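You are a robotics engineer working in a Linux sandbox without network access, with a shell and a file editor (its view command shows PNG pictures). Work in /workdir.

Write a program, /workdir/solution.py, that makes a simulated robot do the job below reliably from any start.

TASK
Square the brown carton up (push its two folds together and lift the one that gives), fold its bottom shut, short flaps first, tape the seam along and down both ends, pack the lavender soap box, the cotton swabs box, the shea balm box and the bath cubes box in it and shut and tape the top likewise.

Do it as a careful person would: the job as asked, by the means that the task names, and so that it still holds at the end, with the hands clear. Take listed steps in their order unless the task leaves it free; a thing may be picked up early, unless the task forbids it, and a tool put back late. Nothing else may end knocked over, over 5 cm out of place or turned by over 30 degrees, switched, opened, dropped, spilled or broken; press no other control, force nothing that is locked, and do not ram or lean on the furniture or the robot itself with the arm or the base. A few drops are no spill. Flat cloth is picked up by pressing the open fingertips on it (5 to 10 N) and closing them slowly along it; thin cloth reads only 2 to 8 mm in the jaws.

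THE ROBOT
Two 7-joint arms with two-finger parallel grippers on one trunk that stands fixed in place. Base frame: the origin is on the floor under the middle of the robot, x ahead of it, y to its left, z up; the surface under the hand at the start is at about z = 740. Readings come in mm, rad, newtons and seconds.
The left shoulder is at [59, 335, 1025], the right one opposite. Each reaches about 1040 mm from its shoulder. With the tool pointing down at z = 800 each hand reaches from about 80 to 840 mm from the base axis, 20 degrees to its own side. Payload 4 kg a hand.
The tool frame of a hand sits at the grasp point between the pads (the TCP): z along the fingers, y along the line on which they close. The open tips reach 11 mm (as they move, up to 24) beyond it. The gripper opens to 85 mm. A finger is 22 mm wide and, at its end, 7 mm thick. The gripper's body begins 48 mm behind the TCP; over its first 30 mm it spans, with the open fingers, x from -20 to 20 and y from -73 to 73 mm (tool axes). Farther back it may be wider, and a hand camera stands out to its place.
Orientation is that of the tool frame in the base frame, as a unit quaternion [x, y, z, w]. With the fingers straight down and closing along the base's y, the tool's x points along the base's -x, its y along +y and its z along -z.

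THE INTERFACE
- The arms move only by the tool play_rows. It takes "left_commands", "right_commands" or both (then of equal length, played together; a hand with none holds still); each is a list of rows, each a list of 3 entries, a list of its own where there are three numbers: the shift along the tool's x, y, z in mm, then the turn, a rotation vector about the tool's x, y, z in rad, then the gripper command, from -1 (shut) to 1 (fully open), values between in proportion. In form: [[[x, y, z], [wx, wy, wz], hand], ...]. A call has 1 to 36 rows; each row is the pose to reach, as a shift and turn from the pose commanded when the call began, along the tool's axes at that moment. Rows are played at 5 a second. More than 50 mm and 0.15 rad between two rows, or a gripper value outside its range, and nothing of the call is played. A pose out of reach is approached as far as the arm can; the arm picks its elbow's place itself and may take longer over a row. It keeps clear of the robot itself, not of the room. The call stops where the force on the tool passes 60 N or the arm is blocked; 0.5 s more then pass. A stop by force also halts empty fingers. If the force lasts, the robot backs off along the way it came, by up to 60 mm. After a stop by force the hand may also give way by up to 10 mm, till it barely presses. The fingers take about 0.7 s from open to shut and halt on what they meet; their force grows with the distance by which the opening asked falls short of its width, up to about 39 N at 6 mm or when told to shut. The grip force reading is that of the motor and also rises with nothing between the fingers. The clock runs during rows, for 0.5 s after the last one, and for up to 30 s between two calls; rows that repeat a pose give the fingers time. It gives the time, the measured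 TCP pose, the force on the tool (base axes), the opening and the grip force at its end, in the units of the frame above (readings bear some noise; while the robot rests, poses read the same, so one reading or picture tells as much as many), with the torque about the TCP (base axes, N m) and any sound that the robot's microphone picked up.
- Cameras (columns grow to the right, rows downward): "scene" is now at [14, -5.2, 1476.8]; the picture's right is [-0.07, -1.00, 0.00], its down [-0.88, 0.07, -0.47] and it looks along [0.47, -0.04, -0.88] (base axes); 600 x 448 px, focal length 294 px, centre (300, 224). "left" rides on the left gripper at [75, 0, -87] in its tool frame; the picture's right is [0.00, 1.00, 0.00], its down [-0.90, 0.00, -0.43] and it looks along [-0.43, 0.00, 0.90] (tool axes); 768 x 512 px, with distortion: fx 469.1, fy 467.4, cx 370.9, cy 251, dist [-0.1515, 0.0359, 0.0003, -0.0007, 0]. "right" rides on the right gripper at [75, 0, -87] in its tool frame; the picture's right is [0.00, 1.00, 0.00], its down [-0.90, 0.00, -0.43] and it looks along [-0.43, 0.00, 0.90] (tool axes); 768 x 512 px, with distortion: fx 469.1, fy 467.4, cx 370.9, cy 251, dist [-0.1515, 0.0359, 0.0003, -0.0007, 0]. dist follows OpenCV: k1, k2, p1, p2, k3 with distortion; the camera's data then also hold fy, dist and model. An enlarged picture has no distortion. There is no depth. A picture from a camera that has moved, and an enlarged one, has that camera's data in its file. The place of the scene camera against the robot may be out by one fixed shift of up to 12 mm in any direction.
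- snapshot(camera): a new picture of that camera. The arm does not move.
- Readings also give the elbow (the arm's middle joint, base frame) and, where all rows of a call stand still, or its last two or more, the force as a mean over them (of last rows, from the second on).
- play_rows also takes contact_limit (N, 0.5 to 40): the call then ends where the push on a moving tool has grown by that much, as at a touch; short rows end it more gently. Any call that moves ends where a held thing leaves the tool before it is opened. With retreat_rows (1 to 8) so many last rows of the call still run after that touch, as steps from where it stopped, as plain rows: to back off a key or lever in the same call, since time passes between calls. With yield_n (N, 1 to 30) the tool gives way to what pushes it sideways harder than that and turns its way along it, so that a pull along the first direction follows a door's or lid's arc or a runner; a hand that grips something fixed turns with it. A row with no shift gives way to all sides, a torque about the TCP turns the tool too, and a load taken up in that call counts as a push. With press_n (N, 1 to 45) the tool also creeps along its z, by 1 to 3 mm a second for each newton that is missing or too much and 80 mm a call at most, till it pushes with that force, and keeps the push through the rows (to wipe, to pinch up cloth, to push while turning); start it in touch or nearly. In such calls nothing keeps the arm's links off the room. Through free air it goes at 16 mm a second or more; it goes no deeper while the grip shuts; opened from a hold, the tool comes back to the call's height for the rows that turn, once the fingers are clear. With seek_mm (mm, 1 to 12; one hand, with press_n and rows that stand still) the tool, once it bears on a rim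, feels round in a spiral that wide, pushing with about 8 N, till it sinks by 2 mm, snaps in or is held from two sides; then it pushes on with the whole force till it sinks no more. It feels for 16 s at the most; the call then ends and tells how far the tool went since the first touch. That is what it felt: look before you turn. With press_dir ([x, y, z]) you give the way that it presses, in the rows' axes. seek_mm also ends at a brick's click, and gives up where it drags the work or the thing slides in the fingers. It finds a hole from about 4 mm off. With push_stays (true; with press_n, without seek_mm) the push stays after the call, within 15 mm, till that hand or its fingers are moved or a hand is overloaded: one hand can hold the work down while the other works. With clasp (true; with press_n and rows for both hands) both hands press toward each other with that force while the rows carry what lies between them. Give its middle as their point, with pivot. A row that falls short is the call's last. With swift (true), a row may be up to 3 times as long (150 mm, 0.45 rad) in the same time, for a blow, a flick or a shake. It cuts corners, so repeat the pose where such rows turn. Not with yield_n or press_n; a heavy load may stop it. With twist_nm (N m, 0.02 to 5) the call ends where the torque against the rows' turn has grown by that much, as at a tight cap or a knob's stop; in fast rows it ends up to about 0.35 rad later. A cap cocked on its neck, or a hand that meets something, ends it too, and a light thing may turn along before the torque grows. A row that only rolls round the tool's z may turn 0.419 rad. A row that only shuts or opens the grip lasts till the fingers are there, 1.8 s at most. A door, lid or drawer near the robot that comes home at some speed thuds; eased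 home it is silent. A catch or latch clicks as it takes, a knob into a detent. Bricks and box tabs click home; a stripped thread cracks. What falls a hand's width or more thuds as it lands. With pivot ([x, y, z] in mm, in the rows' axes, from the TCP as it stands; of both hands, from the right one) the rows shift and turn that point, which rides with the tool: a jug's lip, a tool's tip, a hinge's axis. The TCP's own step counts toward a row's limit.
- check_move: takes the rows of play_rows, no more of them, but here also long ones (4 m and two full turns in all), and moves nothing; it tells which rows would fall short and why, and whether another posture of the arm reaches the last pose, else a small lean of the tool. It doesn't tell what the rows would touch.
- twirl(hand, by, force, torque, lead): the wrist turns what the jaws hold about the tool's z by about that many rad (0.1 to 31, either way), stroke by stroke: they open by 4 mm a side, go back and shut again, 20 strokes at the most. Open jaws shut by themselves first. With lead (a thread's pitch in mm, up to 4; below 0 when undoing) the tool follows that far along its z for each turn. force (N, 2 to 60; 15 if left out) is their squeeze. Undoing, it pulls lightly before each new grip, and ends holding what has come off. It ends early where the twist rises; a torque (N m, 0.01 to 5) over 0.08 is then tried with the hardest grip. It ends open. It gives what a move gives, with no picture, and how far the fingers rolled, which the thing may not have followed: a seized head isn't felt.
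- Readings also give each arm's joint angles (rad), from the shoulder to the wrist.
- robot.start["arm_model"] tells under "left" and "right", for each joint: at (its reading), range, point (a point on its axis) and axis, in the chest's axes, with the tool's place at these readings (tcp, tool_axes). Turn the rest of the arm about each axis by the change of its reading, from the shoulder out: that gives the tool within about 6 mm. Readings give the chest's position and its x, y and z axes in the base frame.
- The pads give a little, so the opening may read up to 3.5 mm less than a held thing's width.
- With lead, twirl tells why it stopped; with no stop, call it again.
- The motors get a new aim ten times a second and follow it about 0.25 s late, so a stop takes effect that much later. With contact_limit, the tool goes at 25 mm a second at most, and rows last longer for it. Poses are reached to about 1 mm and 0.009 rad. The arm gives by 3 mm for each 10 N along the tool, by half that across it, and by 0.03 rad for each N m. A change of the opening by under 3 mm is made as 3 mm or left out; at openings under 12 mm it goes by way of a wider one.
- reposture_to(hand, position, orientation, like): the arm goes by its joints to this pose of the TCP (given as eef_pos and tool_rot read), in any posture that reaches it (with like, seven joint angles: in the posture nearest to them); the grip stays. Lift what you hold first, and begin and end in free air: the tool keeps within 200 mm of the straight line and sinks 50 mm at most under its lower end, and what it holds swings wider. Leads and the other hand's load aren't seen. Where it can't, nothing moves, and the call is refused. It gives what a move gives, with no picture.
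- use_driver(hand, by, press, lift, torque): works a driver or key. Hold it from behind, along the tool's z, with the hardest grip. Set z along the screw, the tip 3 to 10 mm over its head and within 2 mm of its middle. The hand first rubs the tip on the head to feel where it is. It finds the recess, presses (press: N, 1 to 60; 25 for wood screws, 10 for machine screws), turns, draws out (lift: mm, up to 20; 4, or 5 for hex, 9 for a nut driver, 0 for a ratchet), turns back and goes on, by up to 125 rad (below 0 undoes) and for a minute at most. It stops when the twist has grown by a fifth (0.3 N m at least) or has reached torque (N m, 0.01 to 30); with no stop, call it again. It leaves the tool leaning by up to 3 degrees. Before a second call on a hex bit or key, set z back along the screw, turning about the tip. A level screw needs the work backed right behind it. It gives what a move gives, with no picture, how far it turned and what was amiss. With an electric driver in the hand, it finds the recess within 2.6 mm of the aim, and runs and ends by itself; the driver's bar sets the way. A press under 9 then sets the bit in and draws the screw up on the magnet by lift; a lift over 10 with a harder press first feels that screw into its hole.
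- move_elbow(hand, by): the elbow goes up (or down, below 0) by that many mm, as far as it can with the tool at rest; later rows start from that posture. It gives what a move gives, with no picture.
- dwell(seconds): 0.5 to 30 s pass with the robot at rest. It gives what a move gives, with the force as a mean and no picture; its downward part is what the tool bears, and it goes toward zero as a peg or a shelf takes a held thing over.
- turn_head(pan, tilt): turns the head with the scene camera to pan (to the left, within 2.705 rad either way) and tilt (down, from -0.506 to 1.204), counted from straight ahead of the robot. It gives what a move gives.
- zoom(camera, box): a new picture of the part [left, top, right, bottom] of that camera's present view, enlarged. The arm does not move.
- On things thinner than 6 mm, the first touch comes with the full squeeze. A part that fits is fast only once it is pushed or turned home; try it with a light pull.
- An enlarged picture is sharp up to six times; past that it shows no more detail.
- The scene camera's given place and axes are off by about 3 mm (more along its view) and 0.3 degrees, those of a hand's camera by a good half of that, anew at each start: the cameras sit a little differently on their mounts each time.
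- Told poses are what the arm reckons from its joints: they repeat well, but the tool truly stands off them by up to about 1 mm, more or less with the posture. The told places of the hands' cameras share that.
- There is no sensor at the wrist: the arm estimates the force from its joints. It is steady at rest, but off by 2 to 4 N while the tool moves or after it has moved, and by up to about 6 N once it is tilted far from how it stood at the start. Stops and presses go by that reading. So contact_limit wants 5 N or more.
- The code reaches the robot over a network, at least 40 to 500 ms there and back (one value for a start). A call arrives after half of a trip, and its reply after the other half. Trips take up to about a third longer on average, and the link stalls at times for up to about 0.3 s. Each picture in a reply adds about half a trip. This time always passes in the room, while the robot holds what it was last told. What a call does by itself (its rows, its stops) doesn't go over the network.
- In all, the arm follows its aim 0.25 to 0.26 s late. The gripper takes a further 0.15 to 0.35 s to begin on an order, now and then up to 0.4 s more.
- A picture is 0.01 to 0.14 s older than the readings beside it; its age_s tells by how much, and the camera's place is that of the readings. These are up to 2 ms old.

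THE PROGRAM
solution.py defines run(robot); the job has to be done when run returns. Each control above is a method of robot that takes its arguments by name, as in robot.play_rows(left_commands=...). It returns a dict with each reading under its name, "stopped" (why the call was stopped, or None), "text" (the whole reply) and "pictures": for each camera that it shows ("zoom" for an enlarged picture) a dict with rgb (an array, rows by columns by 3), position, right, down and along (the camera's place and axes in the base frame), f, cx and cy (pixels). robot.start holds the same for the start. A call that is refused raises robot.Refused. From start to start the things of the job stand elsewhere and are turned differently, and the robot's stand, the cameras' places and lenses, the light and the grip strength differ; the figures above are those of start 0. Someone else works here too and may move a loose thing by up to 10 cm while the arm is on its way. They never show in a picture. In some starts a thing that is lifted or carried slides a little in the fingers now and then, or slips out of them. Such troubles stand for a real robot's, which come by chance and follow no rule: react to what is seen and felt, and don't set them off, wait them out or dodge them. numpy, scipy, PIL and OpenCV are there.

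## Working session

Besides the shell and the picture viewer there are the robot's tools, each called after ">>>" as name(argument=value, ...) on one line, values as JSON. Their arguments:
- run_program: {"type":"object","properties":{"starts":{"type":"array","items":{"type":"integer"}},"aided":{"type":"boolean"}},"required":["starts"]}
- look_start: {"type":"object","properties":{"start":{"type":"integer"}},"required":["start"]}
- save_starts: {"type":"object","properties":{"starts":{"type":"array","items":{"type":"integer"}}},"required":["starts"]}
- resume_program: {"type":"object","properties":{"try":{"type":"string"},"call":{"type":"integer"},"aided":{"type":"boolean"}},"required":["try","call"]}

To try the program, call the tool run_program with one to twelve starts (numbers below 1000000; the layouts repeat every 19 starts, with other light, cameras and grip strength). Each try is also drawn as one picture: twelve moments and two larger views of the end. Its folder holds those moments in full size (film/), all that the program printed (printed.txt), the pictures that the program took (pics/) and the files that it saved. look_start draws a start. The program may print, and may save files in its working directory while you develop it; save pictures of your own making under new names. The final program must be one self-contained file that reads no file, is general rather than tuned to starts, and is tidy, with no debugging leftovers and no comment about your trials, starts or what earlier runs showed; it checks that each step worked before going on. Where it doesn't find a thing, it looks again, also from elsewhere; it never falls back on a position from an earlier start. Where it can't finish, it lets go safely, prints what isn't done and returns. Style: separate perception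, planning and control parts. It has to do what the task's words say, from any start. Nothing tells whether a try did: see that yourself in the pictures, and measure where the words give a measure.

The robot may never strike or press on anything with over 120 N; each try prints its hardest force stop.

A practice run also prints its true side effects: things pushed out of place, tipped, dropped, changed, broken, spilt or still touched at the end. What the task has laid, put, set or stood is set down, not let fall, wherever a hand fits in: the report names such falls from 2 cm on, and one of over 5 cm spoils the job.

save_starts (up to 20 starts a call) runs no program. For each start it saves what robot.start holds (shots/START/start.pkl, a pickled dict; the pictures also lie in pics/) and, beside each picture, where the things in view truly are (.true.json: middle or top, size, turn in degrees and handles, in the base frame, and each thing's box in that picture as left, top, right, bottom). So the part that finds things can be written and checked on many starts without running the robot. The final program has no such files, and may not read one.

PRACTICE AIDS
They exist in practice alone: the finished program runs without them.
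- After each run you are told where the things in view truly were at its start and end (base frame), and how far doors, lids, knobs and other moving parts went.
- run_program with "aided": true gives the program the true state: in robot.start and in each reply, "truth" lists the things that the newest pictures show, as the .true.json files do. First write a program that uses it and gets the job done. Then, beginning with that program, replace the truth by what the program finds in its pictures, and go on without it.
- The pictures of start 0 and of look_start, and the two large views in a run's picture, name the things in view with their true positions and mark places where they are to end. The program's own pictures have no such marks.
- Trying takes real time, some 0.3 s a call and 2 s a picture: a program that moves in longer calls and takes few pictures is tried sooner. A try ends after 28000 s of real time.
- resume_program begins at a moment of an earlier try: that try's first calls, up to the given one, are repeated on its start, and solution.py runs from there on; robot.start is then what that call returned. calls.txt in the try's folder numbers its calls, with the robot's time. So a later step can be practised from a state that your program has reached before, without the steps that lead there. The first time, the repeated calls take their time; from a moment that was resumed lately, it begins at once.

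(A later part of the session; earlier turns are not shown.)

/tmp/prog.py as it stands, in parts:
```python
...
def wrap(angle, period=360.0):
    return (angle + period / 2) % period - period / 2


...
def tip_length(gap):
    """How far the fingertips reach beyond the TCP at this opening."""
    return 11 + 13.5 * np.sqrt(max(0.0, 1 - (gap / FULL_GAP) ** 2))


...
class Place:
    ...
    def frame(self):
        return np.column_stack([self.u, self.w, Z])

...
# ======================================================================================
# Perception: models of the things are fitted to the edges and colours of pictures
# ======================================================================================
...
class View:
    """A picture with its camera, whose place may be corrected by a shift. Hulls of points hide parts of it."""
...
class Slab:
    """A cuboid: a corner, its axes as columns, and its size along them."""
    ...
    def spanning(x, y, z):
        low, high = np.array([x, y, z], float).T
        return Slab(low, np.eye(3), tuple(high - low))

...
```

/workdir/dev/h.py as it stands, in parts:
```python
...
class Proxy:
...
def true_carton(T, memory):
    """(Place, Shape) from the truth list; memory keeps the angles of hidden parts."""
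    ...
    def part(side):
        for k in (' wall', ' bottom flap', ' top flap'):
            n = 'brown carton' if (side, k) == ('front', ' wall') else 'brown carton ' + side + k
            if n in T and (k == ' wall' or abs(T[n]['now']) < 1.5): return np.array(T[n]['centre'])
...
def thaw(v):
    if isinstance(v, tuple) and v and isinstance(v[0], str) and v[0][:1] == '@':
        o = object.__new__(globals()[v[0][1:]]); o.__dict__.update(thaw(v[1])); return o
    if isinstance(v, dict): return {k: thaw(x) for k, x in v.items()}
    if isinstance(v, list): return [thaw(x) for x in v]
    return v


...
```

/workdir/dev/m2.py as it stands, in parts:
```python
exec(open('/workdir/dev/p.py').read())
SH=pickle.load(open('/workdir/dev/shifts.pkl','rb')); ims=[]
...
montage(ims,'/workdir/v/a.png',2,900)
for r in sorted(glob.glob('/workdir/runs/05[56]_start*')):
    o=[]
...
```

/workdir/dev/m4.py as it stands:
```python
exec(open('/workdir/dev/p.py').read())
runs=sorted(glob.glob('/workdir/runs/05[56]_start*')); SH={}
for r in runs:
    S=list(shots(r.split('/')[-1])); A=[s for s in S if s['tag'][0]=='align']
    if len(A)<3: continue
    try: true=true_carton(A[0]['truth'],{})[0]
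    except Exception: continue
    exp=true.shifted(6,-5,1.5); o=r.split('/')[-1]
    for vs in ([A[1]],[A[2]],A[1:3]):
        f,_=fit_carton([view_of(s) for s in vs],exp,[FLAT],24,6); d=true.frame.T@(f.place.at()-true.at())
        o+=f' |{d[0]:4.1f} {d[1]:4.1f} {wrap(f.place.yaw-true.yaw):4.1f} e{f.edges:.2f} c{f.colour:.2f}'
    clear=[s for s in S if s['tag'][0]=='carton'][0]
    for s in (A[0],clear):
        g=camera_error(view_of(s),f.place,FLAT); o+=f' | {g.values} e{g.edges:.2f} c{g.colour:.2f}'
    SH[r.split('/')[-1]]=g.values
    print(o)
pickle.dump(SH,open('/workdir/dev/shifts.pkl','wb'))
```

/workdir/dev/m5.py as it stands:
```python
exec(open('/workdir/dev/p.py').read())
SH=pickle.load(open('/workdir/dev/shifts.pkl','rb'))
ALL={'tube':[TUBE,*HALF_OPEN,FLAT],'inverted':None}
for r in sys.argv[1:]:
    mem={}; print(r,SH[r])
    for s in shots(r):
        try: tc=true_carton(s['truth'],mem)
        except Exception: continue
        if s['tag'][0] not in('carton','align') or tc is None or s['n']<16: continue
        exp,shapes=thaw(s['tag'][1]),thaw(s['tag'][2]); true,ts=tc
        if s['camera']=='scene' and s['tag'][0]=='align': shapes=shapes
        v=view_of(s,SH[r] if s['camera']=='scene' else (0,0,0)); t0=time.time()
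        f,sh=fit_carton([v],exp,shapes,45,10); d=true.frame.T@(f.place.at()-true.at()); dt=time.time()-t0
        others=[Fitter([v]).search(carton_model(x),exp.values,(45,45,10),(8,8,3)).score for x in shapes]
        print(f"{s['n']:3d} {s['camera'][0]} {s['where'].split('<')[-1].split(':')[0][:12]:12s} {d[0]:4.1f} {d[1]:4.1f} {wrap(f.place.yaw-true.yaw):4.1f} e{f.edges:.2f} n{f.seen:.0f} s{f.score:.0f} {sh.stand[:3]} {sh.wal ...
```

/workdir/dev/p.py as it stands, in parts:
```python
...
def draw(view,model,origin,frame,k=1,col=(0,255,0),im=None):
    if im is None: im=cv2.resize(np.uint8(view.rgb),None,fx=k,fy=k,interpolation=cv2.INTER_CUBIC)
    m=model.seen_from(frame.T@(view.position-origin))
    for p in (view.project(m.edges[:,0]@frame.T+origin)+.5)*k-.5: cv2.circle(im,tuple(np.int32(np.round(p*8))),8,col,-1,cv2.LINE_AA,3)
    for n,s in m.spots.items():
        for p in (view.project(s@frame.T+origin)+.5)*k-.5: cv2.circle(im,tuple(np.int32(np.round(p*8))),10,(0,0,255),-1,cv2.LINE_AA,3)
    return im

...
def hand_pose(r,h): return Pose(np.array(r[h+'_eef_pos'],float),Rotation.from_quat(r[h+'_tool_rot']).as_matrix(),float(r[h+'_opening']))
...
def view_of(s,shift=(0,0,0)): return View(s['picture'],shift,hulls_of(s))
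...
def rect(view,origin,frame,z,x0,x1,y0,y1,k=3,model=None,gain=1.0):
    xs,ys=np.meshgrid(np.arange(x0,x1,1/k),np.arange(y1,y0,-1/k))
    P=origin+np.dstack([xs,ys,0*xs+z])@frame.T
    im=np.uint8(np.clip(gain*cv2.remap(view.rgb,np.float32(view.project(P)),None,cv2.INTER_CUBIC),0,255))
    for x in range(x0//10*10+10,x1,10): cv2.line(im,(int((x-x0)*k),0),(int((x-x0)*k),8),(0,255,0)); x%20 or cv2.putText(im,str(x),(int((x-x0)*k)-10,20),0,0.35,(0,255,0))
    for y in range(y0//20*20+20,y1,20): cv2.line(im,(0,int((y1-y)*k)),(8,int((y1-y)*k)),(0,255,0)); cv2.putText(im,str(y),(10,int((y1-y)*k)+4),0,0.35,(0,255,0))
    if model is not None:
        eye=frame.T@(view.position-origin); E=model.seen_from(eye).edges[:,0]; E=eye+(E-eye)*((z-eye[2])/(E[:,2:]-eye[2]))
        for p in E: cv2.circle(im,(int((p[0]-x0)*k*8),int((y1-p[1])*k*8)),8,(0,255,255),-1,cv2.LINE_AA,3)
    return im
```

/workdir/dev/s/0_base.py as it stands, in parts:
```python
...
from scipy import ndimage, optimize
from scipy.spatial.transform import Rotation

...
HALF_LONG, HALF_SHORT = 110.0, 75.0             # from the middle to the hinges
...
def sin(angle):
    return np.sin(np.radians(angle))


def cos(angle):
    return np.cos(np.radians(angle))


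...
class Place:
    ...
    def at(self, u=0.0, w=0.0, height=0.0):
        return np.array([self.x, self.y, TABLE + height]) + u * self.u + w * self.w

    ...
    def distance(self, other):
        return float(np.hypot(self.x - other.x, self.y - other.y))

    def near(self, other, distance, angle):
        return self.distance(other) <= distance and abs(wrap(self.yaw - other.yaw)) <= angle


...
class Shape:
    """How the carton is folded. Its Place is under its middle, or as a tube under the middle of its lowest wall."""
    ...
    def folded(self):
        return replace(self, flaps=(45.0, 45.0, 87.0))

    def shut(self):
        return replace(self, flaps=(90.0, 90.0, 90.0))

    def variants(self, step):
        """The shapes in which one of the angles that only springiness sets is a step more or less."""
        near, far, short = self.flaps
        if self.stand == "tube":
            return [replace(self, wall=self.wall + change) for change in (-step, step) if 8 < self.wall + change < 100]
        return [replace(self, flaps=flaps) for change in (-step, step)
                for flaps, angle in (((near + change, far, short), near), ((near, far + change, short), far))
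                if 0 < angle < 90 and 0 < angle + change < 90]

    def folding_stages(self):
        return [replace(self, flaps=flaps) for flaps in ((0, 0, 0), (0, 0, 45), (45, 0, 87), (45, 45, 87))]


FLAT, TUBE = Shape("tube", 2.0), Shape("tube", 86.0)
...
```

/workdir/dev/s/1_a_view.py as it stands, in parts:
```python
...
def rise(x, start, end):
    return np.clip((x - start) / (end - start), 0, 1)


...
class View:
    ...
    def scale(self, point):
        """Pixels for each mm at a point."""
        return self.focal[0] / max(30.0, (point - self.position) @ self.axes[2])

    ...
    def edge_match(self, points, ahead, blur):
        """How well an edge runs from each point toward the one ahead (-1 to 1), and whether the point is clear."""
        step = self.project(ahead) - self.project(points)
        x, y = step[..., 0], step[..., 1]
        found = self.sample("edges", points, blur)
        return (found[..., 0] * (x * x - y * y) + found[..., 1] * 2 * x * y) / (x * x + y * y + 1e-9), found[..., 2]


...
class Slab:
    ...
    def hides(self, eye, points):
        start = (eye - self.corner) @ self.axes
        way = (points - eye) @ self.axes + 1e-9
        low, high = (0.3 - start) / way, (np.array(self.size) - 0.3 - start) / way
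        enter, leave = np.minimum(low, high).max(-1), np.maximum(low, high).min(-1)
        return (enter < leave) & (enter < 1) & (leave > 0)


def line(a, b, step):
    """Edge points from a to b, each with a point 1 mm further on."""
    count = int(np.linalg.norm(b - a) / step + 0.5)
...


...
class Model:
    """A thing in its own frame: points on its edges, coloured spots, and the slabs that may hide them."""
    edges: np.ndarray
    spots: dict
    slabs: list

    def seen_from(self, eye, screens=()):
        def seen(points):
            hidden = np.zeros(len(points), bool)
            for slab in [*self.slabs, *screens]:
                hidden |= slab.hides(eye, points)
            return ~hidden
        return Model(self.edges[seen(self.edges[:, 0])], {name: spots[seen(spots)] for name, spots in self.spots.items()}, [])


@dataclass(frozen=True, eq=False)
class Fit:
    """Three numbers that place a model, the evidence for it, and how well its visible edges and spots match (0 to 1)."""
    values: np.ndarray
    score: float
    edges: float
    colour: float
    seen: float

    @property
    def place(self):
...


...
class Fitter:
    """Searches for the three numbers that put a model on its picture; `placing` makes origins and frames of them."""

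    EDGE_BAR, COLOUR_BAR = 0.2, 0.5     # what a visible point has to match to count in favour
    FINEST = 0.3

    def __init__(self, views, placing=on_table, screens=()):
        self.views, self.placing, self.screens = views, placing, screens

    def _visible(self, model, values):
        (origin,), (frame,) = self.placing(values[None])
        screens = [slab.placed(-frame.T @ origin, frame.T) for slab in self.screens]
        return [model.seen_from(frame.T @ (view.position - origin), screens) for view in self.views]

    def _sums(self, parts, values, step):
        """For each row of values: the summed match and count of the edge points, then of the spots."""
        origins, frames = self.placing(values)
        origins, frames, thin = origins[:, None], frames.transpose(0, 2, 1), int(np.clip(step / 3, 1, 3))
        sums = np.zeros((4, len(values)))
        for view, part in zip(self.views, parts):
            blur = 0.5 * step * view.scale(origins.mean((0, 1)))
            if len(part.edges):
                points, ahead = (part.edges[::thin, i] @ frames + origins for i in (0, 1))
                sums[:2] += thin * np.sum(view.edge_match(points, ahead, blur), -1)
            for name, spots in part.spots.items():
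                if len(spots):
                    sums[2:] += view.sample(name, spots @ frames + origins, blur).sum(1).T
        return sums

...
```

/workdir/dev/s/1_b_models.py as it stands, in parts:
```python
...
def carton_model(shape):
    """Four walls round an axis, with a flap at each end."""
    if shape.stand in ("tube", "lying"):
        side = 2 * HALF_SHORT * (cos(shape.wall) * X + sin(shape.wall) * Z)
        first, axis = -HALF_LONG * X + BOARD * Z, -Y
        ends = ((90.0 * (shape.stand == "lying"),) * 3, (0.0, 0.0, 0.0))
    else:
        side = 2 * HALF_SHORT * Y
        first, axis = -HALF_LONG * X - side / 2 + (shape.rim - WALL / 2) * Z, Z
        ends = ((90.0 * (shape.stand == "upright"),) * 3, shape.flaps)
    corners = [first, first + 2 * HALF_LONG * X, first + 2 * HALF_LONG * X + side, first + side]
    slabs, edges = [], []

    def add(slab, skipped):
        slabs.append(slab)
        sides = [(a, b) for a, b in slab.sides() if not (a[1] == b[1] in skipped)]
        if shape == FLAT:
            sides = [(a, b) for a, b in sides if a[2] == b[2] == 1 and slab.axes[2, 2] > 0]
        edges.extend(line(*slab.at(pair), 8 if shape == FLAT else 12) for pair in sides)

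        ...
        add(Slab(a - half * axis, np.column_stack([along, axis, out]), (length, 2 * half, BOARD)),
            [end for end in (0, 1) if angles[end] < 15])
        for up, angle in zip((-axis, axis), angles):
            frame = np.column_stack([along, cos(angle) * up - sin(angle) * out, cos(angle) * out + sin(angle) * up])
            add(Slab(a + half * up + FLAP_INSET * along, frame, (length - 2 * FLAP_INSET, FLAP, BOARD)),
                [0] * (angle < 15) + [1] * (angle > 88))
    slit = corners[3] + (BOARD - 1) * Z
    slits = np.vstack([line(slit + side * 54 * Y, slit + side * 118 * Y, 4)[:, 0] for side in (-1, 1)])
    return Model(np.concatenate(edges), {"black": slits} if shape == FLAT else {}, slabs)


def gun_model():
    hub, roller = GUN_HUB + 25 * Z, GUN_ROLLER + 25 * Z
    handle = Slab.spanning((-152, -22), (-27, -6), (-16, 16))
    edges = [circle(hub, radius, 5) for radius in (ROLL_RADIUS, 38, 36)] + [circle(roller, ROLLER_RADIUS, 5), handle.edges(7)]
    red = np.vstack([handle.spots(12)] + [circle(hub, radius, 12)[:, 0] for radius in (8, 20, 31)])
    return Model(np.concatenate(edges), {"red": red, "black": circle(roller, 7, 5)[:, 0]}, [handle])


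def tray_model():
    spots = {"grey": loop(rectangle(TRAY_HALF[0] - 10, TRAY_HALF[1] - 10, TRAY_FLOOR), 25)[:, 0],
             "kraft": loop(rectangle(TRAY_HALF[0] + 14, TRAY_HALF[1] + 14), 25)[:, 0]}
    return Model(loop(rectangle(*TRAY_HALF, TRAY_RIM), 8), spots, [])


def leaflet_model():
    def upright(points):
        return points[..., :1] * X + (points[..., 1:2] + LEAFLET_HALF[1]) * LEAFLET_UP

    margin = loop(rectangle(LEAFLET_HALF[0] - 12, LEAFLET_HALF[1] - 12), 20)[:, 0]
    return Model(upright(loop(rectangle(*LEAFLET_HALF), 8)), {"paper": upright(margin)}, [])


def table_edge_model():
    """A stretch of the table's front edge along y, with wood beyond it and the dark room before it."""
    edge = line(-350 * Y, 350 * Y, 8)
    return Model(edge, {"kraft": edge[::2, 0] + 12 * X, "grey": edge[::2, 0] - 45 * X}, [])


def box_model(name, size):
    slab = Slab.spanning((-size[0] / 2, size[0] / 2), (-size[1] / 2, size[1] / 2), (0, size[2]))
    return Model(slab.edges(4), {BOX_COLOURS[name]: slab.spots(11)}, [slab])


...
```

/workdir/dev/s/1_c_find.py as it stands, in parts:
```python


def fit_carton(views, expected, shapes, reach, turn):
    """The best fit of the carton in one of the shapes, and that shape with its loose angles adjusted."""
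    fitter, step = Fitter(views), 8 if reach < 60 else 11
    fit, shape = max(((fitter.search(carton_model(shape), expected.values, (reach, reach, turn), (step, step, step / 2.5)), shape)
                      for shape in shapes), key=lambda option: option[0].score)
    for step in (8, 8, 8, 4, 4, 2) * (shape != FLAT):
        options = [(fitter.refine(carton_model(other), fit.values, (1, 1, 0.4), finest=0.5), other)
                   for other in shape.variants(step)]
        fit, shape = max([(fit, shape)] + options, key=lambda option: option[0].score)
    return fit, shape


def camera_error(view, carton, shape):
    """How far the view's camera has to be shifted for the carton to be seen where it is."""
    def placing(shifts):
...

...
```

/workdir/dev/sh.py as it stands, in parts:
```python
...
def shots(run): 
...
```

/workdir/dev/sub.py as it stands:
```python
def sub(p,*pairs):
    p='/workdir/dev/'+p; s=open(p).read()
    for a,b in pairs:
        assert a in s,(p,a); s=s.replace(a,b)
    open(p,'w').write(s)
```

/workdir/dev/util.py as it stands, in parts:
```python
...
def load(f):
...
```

View /workdir/v/a.png

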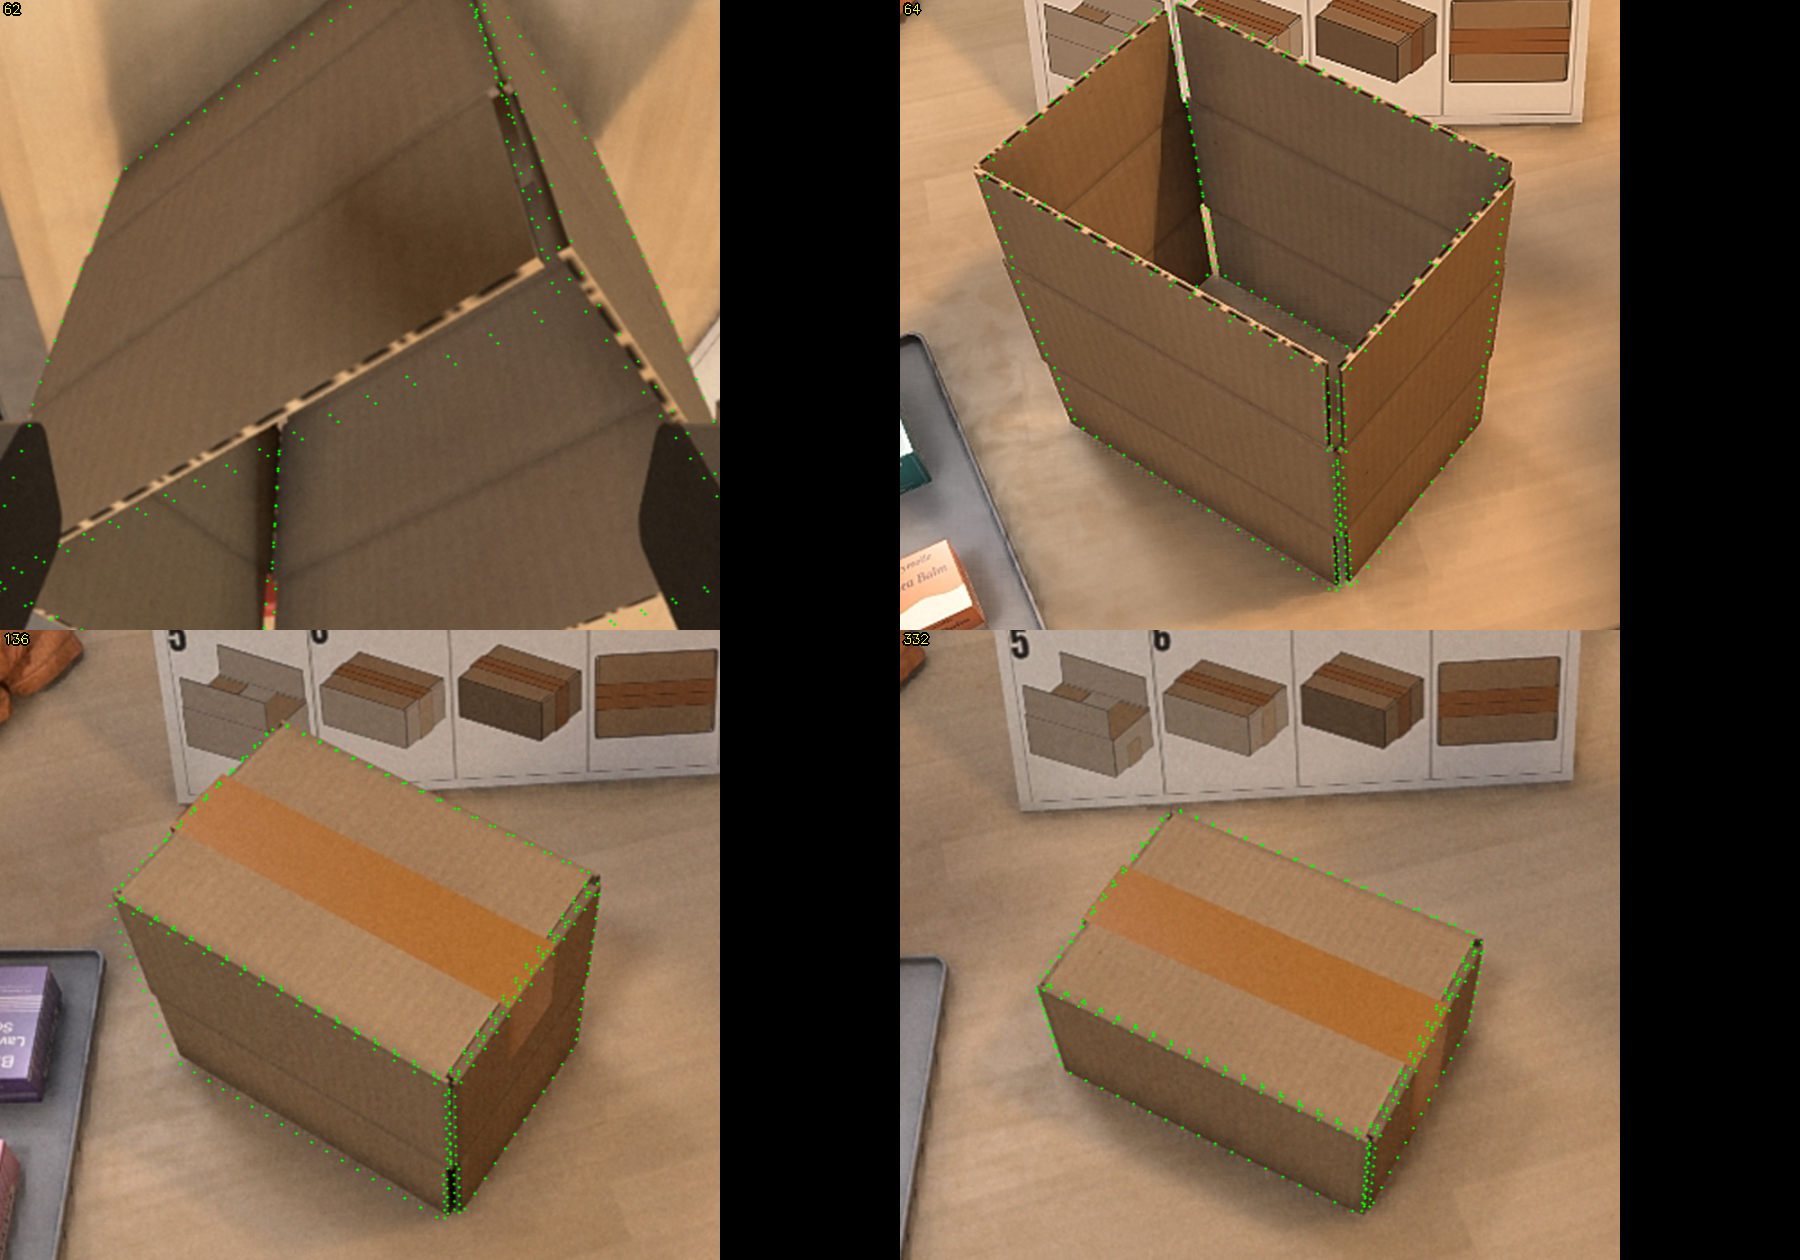

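```bash
cd /workdir; export OMP_NUM_THREADS=1 OPENBLAS_NUM_THREADS=1; python3 - <<'E'
exec(open('dev/sub.py').read())
sub('s/1_a_view.py',('''    edges: np.ndarray
    spots: dict
    slabs: list

    def seen_from(self, eye, screens=()):
        def seen(points):
            hidden = np.zeros(len(points), bool)
            for slab in [*self.slabs, *screens]:
                hidden |= slab.hides(eye, points)
            return ~hidden
        return Model(self.edges[seen(self.edges[:, 0])], {name: spots[seen(spots)] for name, spots in self.spots.items()}, [])
''','''    edges: np.ndarray
    spacing: float
    spots: dict
    slabs: list

    def seen_from(self, eye, screens=()):
        """The visible edge points, their weights, and the visible spots. Edges that lie close together share a weight."""
        def seen(points):
            hidden = np.zeros(len(points), bool)
            for slab in [*self.slabs, *screens]:
                hidden |= slab.hides(eye, points)
            return ~hidden

        edges = self.edges[seen(self.edges[:, 0])]
        rays = (edges - eye) * np.linalg.norm(eye) / np.linalg.norm(edges - eye, axis=-1, keepdims=True)
        points, ways = rays[:, 0], rays[:, 1] - rays[:, 0]
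        ways = ways / (np.linalg.norm(ways, axis=-1, keepdims=True) + 1e-9)
        along = ways @ points.T - np.sum(ways * points, -1, keepdims=True)
        across = np.sqrt(np.abs(distance.cdist(points, points, "sqeuclidean") - along ** 2))
        near = rise(np.abs(along), self.spacing, 0) * rise(across, self.spacing / 2, self.spacing / 4) * (ways @ ways.T) ** 2
        return edges, 1 / np.maximum(1, near.sum(1)), {name: spots[seen(spots)] for name, spots in self.spots.items()}
'''),
('''        for view, part in zip(self.views, parts):
            blur = 0.5 * step * view.scale(origins.mean((0, 1)))
            if len(part.edges):
                points, ahead = (part.edges[::thin, i] @ frames + origins for i in (0, 1))
                sums[:2] += thin * np.sum(view.edge_match(points, ahead, blur), -1)
            for name, spots in part.spots.items():
''','''        for view, (edges, weights, colours) in zip(self.views, parts):
            blur = 0.5 * step * view.scale(origins.mean((0, 1)))
            if len(edges):
                points, ahead = (edges[::thin, i] @ frames + origins for i in (0, 1))
                sums[:2] += thin * (np.array(view.edge_match(points, ahead, blur)) @ weights[::thin])
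            for name, spots in colours.items():
'''))
sub('s/0_base.py',('from scipy.spatial.transform','from scipy.spatial import distance\nfrom scipy.spatial.transform'),
('''        if self.stand == "tube":
            return [replace(self, wall=self.wall + change) for change in (-step, step) if 8 < self.wall + change < 100]
''','''        if self.stand == "tube" or self.stand == "inverted" and not any(self.flaps):
            return [replace(self, wall=self.wall + change) for change in (-step, step) if 8 < self.wall + change < 105]
'''),
('''        return replace(self, flaps=(45.0, 45.0, 87.0))''','''        return Shape(self.stand, flaps=(45.0, 45.0, 87.0))'''),
('''        return replace(self, flaps=(90.0, 90.0, 90.0))''','''        return Shape(self.stand, flaps=(90.0, 90.0, 90.0))'''),
('''[replace(self, flaps=flaps) for flaps in ((0, 0, 0), (0, 0, 45),''','''[Shape(self.stand, flaps=flaps) for flaps in ((0, 0, 0), (0, 0, 45),'''),
('''    def near(self, other, distance, angle):
        return self.distance(other) <= distance and''','''    def near(self, other, reach, angle):
        return self.distance(other) <= reach and'''))
sub('s/1_b_models.py',('side = 2 * HALF_SHORT * Y','side = 2 * HALF_SHORT * (cos(shape.wall) * X + sin(shape.wall) * Y)'),
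('line(*slab.at(pair), 8 if shape == FLAT else 12)','line(*slab.at(pair), 10)'),
('Model(np.concatenate(edges), {"black"','Model(np.concatenate(edges), 10, {"black"'),
('Model(np.concatenate(edges), {"red"','Model(np.concatenate(edges), 5, {"red"'),('handle.edges(7)','handle.edges(5)'),
('TRAY_RIM), 8), spots','TRAY_RIM), 8), 8, spots'),('8)), {"paper"','8)), 8, {"paper"'),('Model(edge, {','Model(edge, 8, {'),('Model(slab.edges(4), {','Model(slab.edges(4), 4, {'))
sub('s/1_c_find.py',('for step in (8, 8, 8, 4, 4, 2) * (shape != FLAT):','for step in (8, 8, 4, 4, 2, 1) * (shape != FLAT):'),('fit.values, (1, 1, 0.4), finest=0.5)','fit.values, (2, 2, 0.8), finest=0.5)'))
sub('p.py',('m.edges[:,0]@','m[0][:,0]@'),('m.spots.items()','m[2].items()'),('model.seen_from(eye).edges[:,0]','model.seen_from(eye)[0][:,0]'))
E
python3 dev/m4.py; python3 dev/m5.py 056_start2 056_start16 | grep -v " pack "
```

```text
055_start0 |-2.7 -0.5 -0.3 e0.44 c0.00 | 8.0  0.9 -0.4 e0.59 c0.00 | 2.3 -0.3  0.0 e0.41 c0.00 | [-1.2 -9.2 12. ] e0.35 c0.24 | [-1.8 -9.5 12.8] e0.36 c0.04
055_start7 |-2.7 -0.5  0.1 e0.45 c0.00 | 8.2 -1.8  0.2 e0.41 c0.00 | 0.9 -0.9 -0.2 e0.33 c0.00 | [ 2. -6.  9.] e0.36 c0.21 | [ 2.  -6.   9.2] e0.39 c0.01
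056_start1 | 1.7 -1.2 -0.1 e0.36 c0.00 | 0.4 -0.5 -0.2 e0.39 c0.00 | 0.8 -1.1  0.0 e0.33 c0.00 | [-3.5 -2.8 11.8] e0.32 c0.51 | [-3.8 -2.5 12.2] e0.33 c0.15
056_start10 | 0.8  1.6 -0.8 e0.37 c0.00 |-0.0 -1.6 -0.2 e0.44 c0.00 | 0.3 -2.0 -0.1 e0.38 c0.00 | [-3.5 -0.2  3.2] e0.34 c0.79 | [-3.5 -0.2  3.2] e0.34 c0.36
056_start12 |-0.6  2.1 -0.5 e0.31 c0.00 | 2.4 -0.8 -0.3 e0.42 c0.00 | 8.9 -1.2 -0.2 e0.29 c0.00 | [  3.5 -11.    8.2] e0.41 c0.47 | [  2.8 -10.2   9.8] e0.43 c0.15
056_start16 |-0.9 -1.0 -0.1 e0.39 c0.00 | 6.0  2.5 -0.0 e0.31 c0.00 |-0.8  3.3 -0.1 e0.32 c0.00 | [ 2.5 -1.5  5.2] e0.51 c0.46 | [ 2.2 -1.2  5.8] e0.48 c0.12
056_start17 | 1.3  1.1  0.1 e0.37 c0.00 |-0.9  0.5 -0.1 e0.41 c0.00 |-0.9  0.8 -0.2 e0.32 c0.00 | [6.5 7.  1.2] e0.34 c0.61 | [6.5 7.2 1.8] e0.37 c0.28
056_start18 |-2.4  0.3 -0.3 e0.51 c0.00 | 1.4  2.6 -0.5 e0.36 c0.00 |-2.4  0.6  0.0 e0.32 c0.00 | [8.  0.  0.2] e0.36 c0.73 | [7.2 0.2 1.5] e0.36 c0.39
056_start2 | 0.7 -0.0  0.4 e0.42 c0.00 |-0.6 -0.8  0.5 e0.51 c0.00 |-0.3 -0.3  0.4 e0.42 c0.00 | [1.5 3.5 5.8] e0.43 c0.52 | [1.8 3.2 5. ] e0.44 c0.71
056_start26 |-0.5  0.8  0.0 e0.51 c0.00 |-2.5 -1.4  0.2 e0.42 c0.00 |-1.6  0.7 -0.5 e0.39 c0.00 | [ 1.  -5.2  4. ] e0.28 c0.29 | [ 0.  -5.   5.5] e0.30 c0.12
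056_start8 |-0.7  1.5 -0.2 e0.41 c0.00 | 1.5 -0.0  0.2 e0.53 c0.00 | 1.8  1.2 -0.2 e0.37 c0.00 | [ 2.8 -7.  10.2] e0.43 c0.52 | [ 2.8 -7.  10.2] e0.45 c0.04
056_start2 [1.8 3.2 5. ]
 21 s slide_flat    0.1 -0.7 -0.4 e0.43 n129 s38 tub 2/2 [0 0]/[0 0] [37] 0.2s
 38 s square_up     0.3 -0.7 -0.2 e0.41 n190 s40 tub 89/88 [0 0]/[0 0] [ 21 -13 -19 -15  -5 -20] 0.9s
 51 s quarter_turn  0.5  0.1  0.2 e0.35 n200 s30 inv 90/90 [0 0]/[0 0] [30 -9] 0.5s
 63 s do           -0.2 -0.2 -0.5 e0.37 n229 s40 inv 90/90 [0 0]/[0 0] [40] 0.3s
 64 l do           -0.2  0.2 -0.4 e0.37 n194 s34 inv 90/90 [2 0]/[0 0] [33] 0.3s
 66 s fold_shut    -0.2  0.2 -0.3 e0.38 n229 s42 inv 90/90 [0 0]/[0 0] [41] 0.4s
 84 s fold_shut    -0.3 -2.3  0.0 e0.30 n232 s23 inv 90/90 [48 43]/[48 42] [ 19   8  -8 -12] 1.0s
 98 s tape         -0.5 -2.2  0.0 e0.30 n232 s24 inv 90/90 [48 43]/[48 42] [20 11] 0.6s
136 s check_tape   -0.4  0.7 -0.1 e0.31 n178 s20 inv 90/90 [90 90]/[90 90] [20  0] 0.3s
143 s carry_shut   -0.6  0.5 -0.3 e0.31 n178 s20 inv 90/90 [90 90]/[90 90] [19] 0.2s
154 s carry_shut    0.5  0.3 -0.1 e0.25 n145 s8 inv 90/90 [90 90]/[90 90] [7] 0.2s
165 s quarter_turn -0.4 -1.5  0.1 e0.37 n151 s25 lyi 90/90 [0 0]/[0 0] [25  7] 0.3s
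177 s quarter_turn  1.1 -1.1  0.2 e0.36 n182 s29 upr 90/90 [0 0]/[1 1] [28  0] 0.3s
189 s do            0.7 -0.7 -0.3 e0.33 n201 s27 upr 90/90 [0 1]/[1 0] [26] 0.3s
190 l do           -0.5 -0.5 -0.2 e0.37 n175 s30 upr 90/90 [0 3]/[1 0] [25] 0.4s
262 s fold_shut     0.4 -0.4 -0.2 e0.32 n202 s25 upr 90/90 [0 0]/[1 0] [25] 0.2s
280 s fold_shut    -0.2 -0.5 -0.2 e0.33 n209 s28 upr 90/90 [40 45]/[45 43] [22 12 -6 -6] 0.9s
294 s tape         -0.2 -0.5 -0.2 e0.34 n209 s29 upr 90/90 [40 45]/[45 43] [23 18] 0.6s
332 s check_tape   -0.2 -0.2 -0.1 e0.34 n148 s21 upr 90/90 [90 90]/[90 90] [21  0] 0.3s
056_start16 [ 2.2 -1.2  5.8]
 20 s slide_flat   -0.6  3.0  0.1 e0.48 n125 s38 tub 2/2 [0 0]/[0 0] [38] 0.2s
 36 s square_up    -0.7  3.0 -0.1 e0.35 n166 s26 tub 88/88 [0 0]/[0 0] [ 20 -19 -21 -20  -5 -21] 0.9s
 49 s quarter_turn  0.4  3.8 -0.3 e0.38 n187 s34 inv 90/90 [0 0]/[1 0] [ 34 -12] 0.4s
 61 s do            1.4  2.8 -0.4 e0.27 n227 s16 inv 90/90 [1 0]/[1 0] [15] 0.3s
 62 l do            0.1  8.7 -3.3 e0.27 n190 s14 inv 90/90 [0 0]/[1 0] [6] 0.3s
 64 s fold_shut    -2.8  3.3 -0.1 e0.39 n227 s43 inv 86/90 [0 0]/[1 0] [17] 0.3s
 83 s fold_shut    -2.1  2.1 -0.6 e0.35 n229 s36 inv 90/90 [45 47]/[49 43] [35 24 -5 -8] 0.8s
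 96 s tape         -2.1  2.1 -0.6 e0.35 n231 s36 inv 90/90 [45 45]/[49 43] [35 27] 0.6s
137 s check_tape   -2.7  2.3 -0.4 e0.39 n178 s35 inv 90/90 [90 90]/[90 90] [35 13] 0.3s
144 s carry_shut   -2.7  2.3 -0.3 e0.39 n178 s35 inv 90/90 [90 90]/[90 90] [35] 0.2s
155 s carry_shut    0.5  2.7 -0.5 e0.35 n145 s22 inv 90/90 [90 90]/[90 90] [22] 0.2s
165 s quarter_turn -0.5  2.5 -0.2 e0.39 n148 s28 lyi 90/90 [0 0]/[0 0] [27  8] 0.4s
178 s quarter_turn  0.5  2.5 -0.1 e0.38 n177 s32 upr 90/90 [0 0]/[1 0] [31  5] 0.3s
190 s do           -2.5  1.7 -0.3 e0.35 n197 s30 upr 90/90 [1 1]/[1 0] [29] 0.3s
191 l do           -2.4  1.4  0.1 e0.36 n175 s29 upr 90/90 [0 0]/[1 0] [25] 0.4s
275 s fold_shut    -1.0  1.2 -0.2 e0.31 n199 s23 upr 90/90 [0 0]/[1 0] [22] 0.2s
293 s fold_shut    -2.2  0.9 -0.2 e0.34 n211 s30 upr 90/90 [44 45]/[46 41] [ 30  13  -7 -12] 0.8s
307 s tape         -2.6  0.8 -0.1 e0.34 n211 s30 upr 90/90 [44 45]/[46 41] [29 21] 0.6s
345 s check_tape   -2.4  1.7 -0.5 e0.37 n151 s26 upr 90/90 [90 90]/[90 90] [25  4] 0.3s
```

```bash
cd /workdir; export OMP_NUM_THREADS=1 OPENBLAS_NUM_THREADS=1; python3 - <<'E'
exec(open('dev/sub.py').read())
sub('s/1_c_find.py',('fit.values, (2, 2, 0.8), finest=0.5)','fit.values, max(step, 2) * np.array([1, 1, 0.4]))'))
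sub('s/1_a_view.py',('blur = 0.5 * step * view.scale','blur = max(0.5 * step, self.SOFTNESS) * view.scale'),
("    FINEST = 0.3\n","    FINEST, SOFTNESS = 0.3, 0.7         # the shortest step of a search, and the least blur (mm)\n"))
E
cat > dev/m5.py <<'E'
exec(open('/workdir/dev/p.py').read())
from multiprocessing import Pool
exec(sys.argv[2] if len(sys.argv)>2 else '')
def cases(r):
    mem={}
    for s in shots(r):
        try: tc=true_carton(s['truth'],mem)
        except Exception: continue
        if s['tag'][0] not in('carton','align') or tc is None or s['n']<16 or 'pack' in s['where']: continue
        exp,shapes=thaw(s['tag'][1]),thaw(s['tag'][2])
        if tc[1].stand not in [x.stand for x in shapes] or not tc[0].near(exp,45,10): continue
        yield s,exp,[x if x.stand=='tube' or any(a>10 for a in x.flaps) else Shape(x.stand) for x in shapes],*tc
def one(r):
    C=list(cases(r)); out=[]
    if len(C)<5: return []
    sc=[c for c in C if c[0]['camera']=='scene']
    shift=np.median([camera_error(view_of(c[0]),c[3],c[4]).values for c in sc[1::3]],0)
    for s,exp,shapes,true,ts in C:
        v=view_of(s,shift if s['camera']=='scene' else (0,0,0)); t0=time.time()
        f,sh=fit_carton([v],exp,shapes,45,10); d=true.frame.T@(f.place.at()-true.at())
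        out.append((r,s['n'],s['camera'],s['where'].split('<')[-1].split(':')[0],d[0],d[1],wrap(f.place.yaw-true.yaw),f.edges,f.score,sh.stand==ts.stand and max(abs(np.subtract(sh.flaps[:2],ts.flaps[:2])))<12 and abs(sh.wall-ts.wall)<6,time.time()-t0,shift))
    return out
runs=[r.split('/')[-1] for r in sorted(glob.glob('/workdir/runs/'+sys.argv[1]))]
R=sum(Pool(2).map(one,runs),[])
for cam in('scene','left'):
    A=np.array([x[4:11] for x in R if x[2]==cam],float); np.set_printoptions(precision=2)
    print(cam,len(A),'mean',A.mean(0),'sd',A.std(0)[:3],'max',np.abs(A).max(0)[:3],'min',A.min(0)[3:5])
for x in R:
    if max(abs(x[4]),abs(x[5]))>3 or abs(x[6])>1.2 or not x[9] or x[7]<0.26: print(x[:4],np.array(x[4:10],float))
print({x[0][4:]:list(np.round(x[11],1)) for x in R})
E
python3 dev/m5.py '05[56]_start*' 'Fitter.SOFTNESS=0.1' | sed 's/np.float64//g'; python3 dev/m5.py '05[56]_start*' 'Fitter.SOFTNESS=1.0'| head -n -1
```

```text
scene 174 mean [ 0.3  -0.14 -0.13  0.39 35.34  0.96  0.47] sd [5.74 4.59 0.26] max [50.31 45.35  0.94] min [  0.09 -18.95]
left 21 mean [ 2.38 -1.13  0.22  0.35 30.57  0.95  0.38] sd [14.25  3.66  1.2 ] max [65.63 14.52  5.45] min [ 0.07 -4.52]
('055_start0', 62, 'left', 'do') [ 1.22  4.53 -0.1   0.36 32.03  1.  ]
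('055_start0', 190, 'left', 'do') [-0.48  3.69 -0.1   0.37 29.05  1.  ]
('056_start1', 65, 'left', 'do') [-3.5  -2.61  0.2   0.37 33.93  1.  ]
('056_start1', 192, 'left', 'do') [-4.28 -3.92  0.2   0.35 27.16  1.  ]
('056_start12', 199, 'left', 'do') [-3.72 -1.79 -0.26  0.35 28.32  1.  ]
('056_start17', 18, 'scene', 'slide_flat') [  2.82 -17.3   -0.2    0.39  22.84   1.  ]
('056_start17', 34, 'scene', 'square_up') [ 40.76 -17.08  -0.4    0.28  13.58   0.  ]
('056_start17', 38, 'scene', 'square_up') [ 38.02 -17.37  -0.22   0.28  13.71   0.  ]
('056_start17', 46, 'scene', 'square_up') [  5.31 -17.04  -0.52   0.34  27.04   0.  ]
('056_start17', 53, 'scene', '') [  5.85 -18.93   0.38   0.41  40.31   0.  ]
('056_start8', 37, 'scene', 'square_up') [ 0.7   0.56  0.3   0.46 50.7   0.  ]
('056_start8', 41, 'scene', 'square_up') [ 0.73  0.31  0.34  0.46 50.35  0.  ]
('056_start8', 43, 'scene', 'square_up') [-50.31  45.35  -0.15   0.09 -18.95   0.  ]
('056_start8', 44, 'left', 'square_up') [ 65.63 -14.52   5.45   0.07  -4.52   0.  ]
('056_start8', 45, 'right', 'square_up') [-37.39 -64.97   5.45   0.16  -2.4    0.  ]
{'start0': [(-5.2), (-5.1), (16.5)], 'start7': [(1.9), (-4.4), (10.9)], 'start1': [(-3.6), (-0.5), (13.6)], 'start10': [(-4.5), (1.5), (8.0)], 'start12': [(3.0), (-2.1), (10.4)], 'start16': [(-2.2), (-1.0), (8.1)], 'start17': [(-9.0), (1.9), (-4.4)], 'start18': [(4.5), (-1.0), (5.0)], 'start2': [(-0.1), (3.6), (9.4)], 'start26': [(0.1), (-7.4), (6.5)], 'start8': [(1.2), (-5.5), (12.0)]}
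scene 174 mean [ 0.1  -0.09 -0.12  0.36 31.36  0.96  0.46] sd [4.98 4.6  0.26] max [50.54 45.08  0.94] min [  0.09 -19.54]
left 21 mean [ 2.13  0.93 -0.01  0.33 26.17  0.95  0.34] sd [13.36  6.51  0.38] max [61.4  28.53  1.25] min [ 0.04 -5.8 ]
('055_start0', 62, 'left', 'do') [ 0.9   4.15 -0.1   0.35 30.14  1.  ]
('055_start0', 190, 'left', 'do') [-0.32  3.88 -0.1   0.36 27.66  1.  ]
('056_start1', 65, 'left', 'do') [-3.5  -2.61  0.2   0.36 30.95  1.  ]
('056_start1', 192, 'left', 'do') [-4.09 -4.08  0.2   0.34 24.3   1.  ]
('056_start12', 199, 'left', 'do') [-3.72 -1.79 -0.26  0.34 26.28  1.  ]
('056_start17', 18, 'scene', 'slide_flat') [  3.12 -17.77  -0.2    0.36  17.4    1.  ]
('056_start17', 34, 'scene', 'square_up') [ 40.18 -16.39  -0.1    0.28  13.87   0.  ]
('056_start17', 38, 'scene', 'square_up') [  6.16 -17.95  -0.02   0.32  22.55   0.  ]
('056_start17', 46, 'scene', 'square_up') [  5.14 -17.81  -0.42   0.32  23.26   0.  ]
('056_start17', 53, 'scene', '') [  5.82 -18.68   0.38   0.42  41.19   0.  ]
('056_start8', 37, 'scene', 'square_up') [ 0.95  0.59  0.3   0.44 46.11  0.  ]
('056_start8', 41, 'scene', 'square_up') [ 0.73  0.31  0.34  0.42 42.33  0.  ]
('056_start8', 43, 'scene', 'square_up') [-50.54  45.08   0.05   0.09 -19.54   0.  ]
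('056_start8', 44, 'left', 'square_up') [61.4  28.53  1.25  0.04 -5.8   0.  ]
('056_start8', 45, 'right', 'square_up') [-37.39 -64.97   5.45   0.14  -3.65   0.  ]
```

```bash
cd /workdir; export OMP_NUM_THREADS=1 OPENBLAS_NUM_THREADS=1; cat > dev/m2.py <<'E'
exec(open('/workdir/dev/p.py').read())
ims=[]
def pad_model(gap):
    t=tip_length(gap); S=[Slab.spanning((-11,11),sorted((s*gap/2,s*(gap/2+6.5))),(t-37.5,t)) for s in(-1,1)]
    return Model(np.concatenate([s.edges(2) for s in S]),2,{},S)
for k in (0,1,2):
    st=pickle.load(open(f'/workdir/shots/{k}/start.pkl','rb'))
    v=View(st['pictures']['left']); p=hand_pose(st,'left')
    im=draw(v,pad_model(p.gap),p.p,p.R,3); ims.append((im[880:1536,200:800],'')); ims.append((im[880:1536,1430:2030],''))
M=np.vstack([np.hstack([i for i,_ in ims[j::2]]) for j in(0,1)]); M=np.uint8(255*(M/255.)**0.55)
cv2.imwrite('/workdir/v/a.png',M[...,::-1])
E
python3 dev/m2.py
```

```text
(no output)
```

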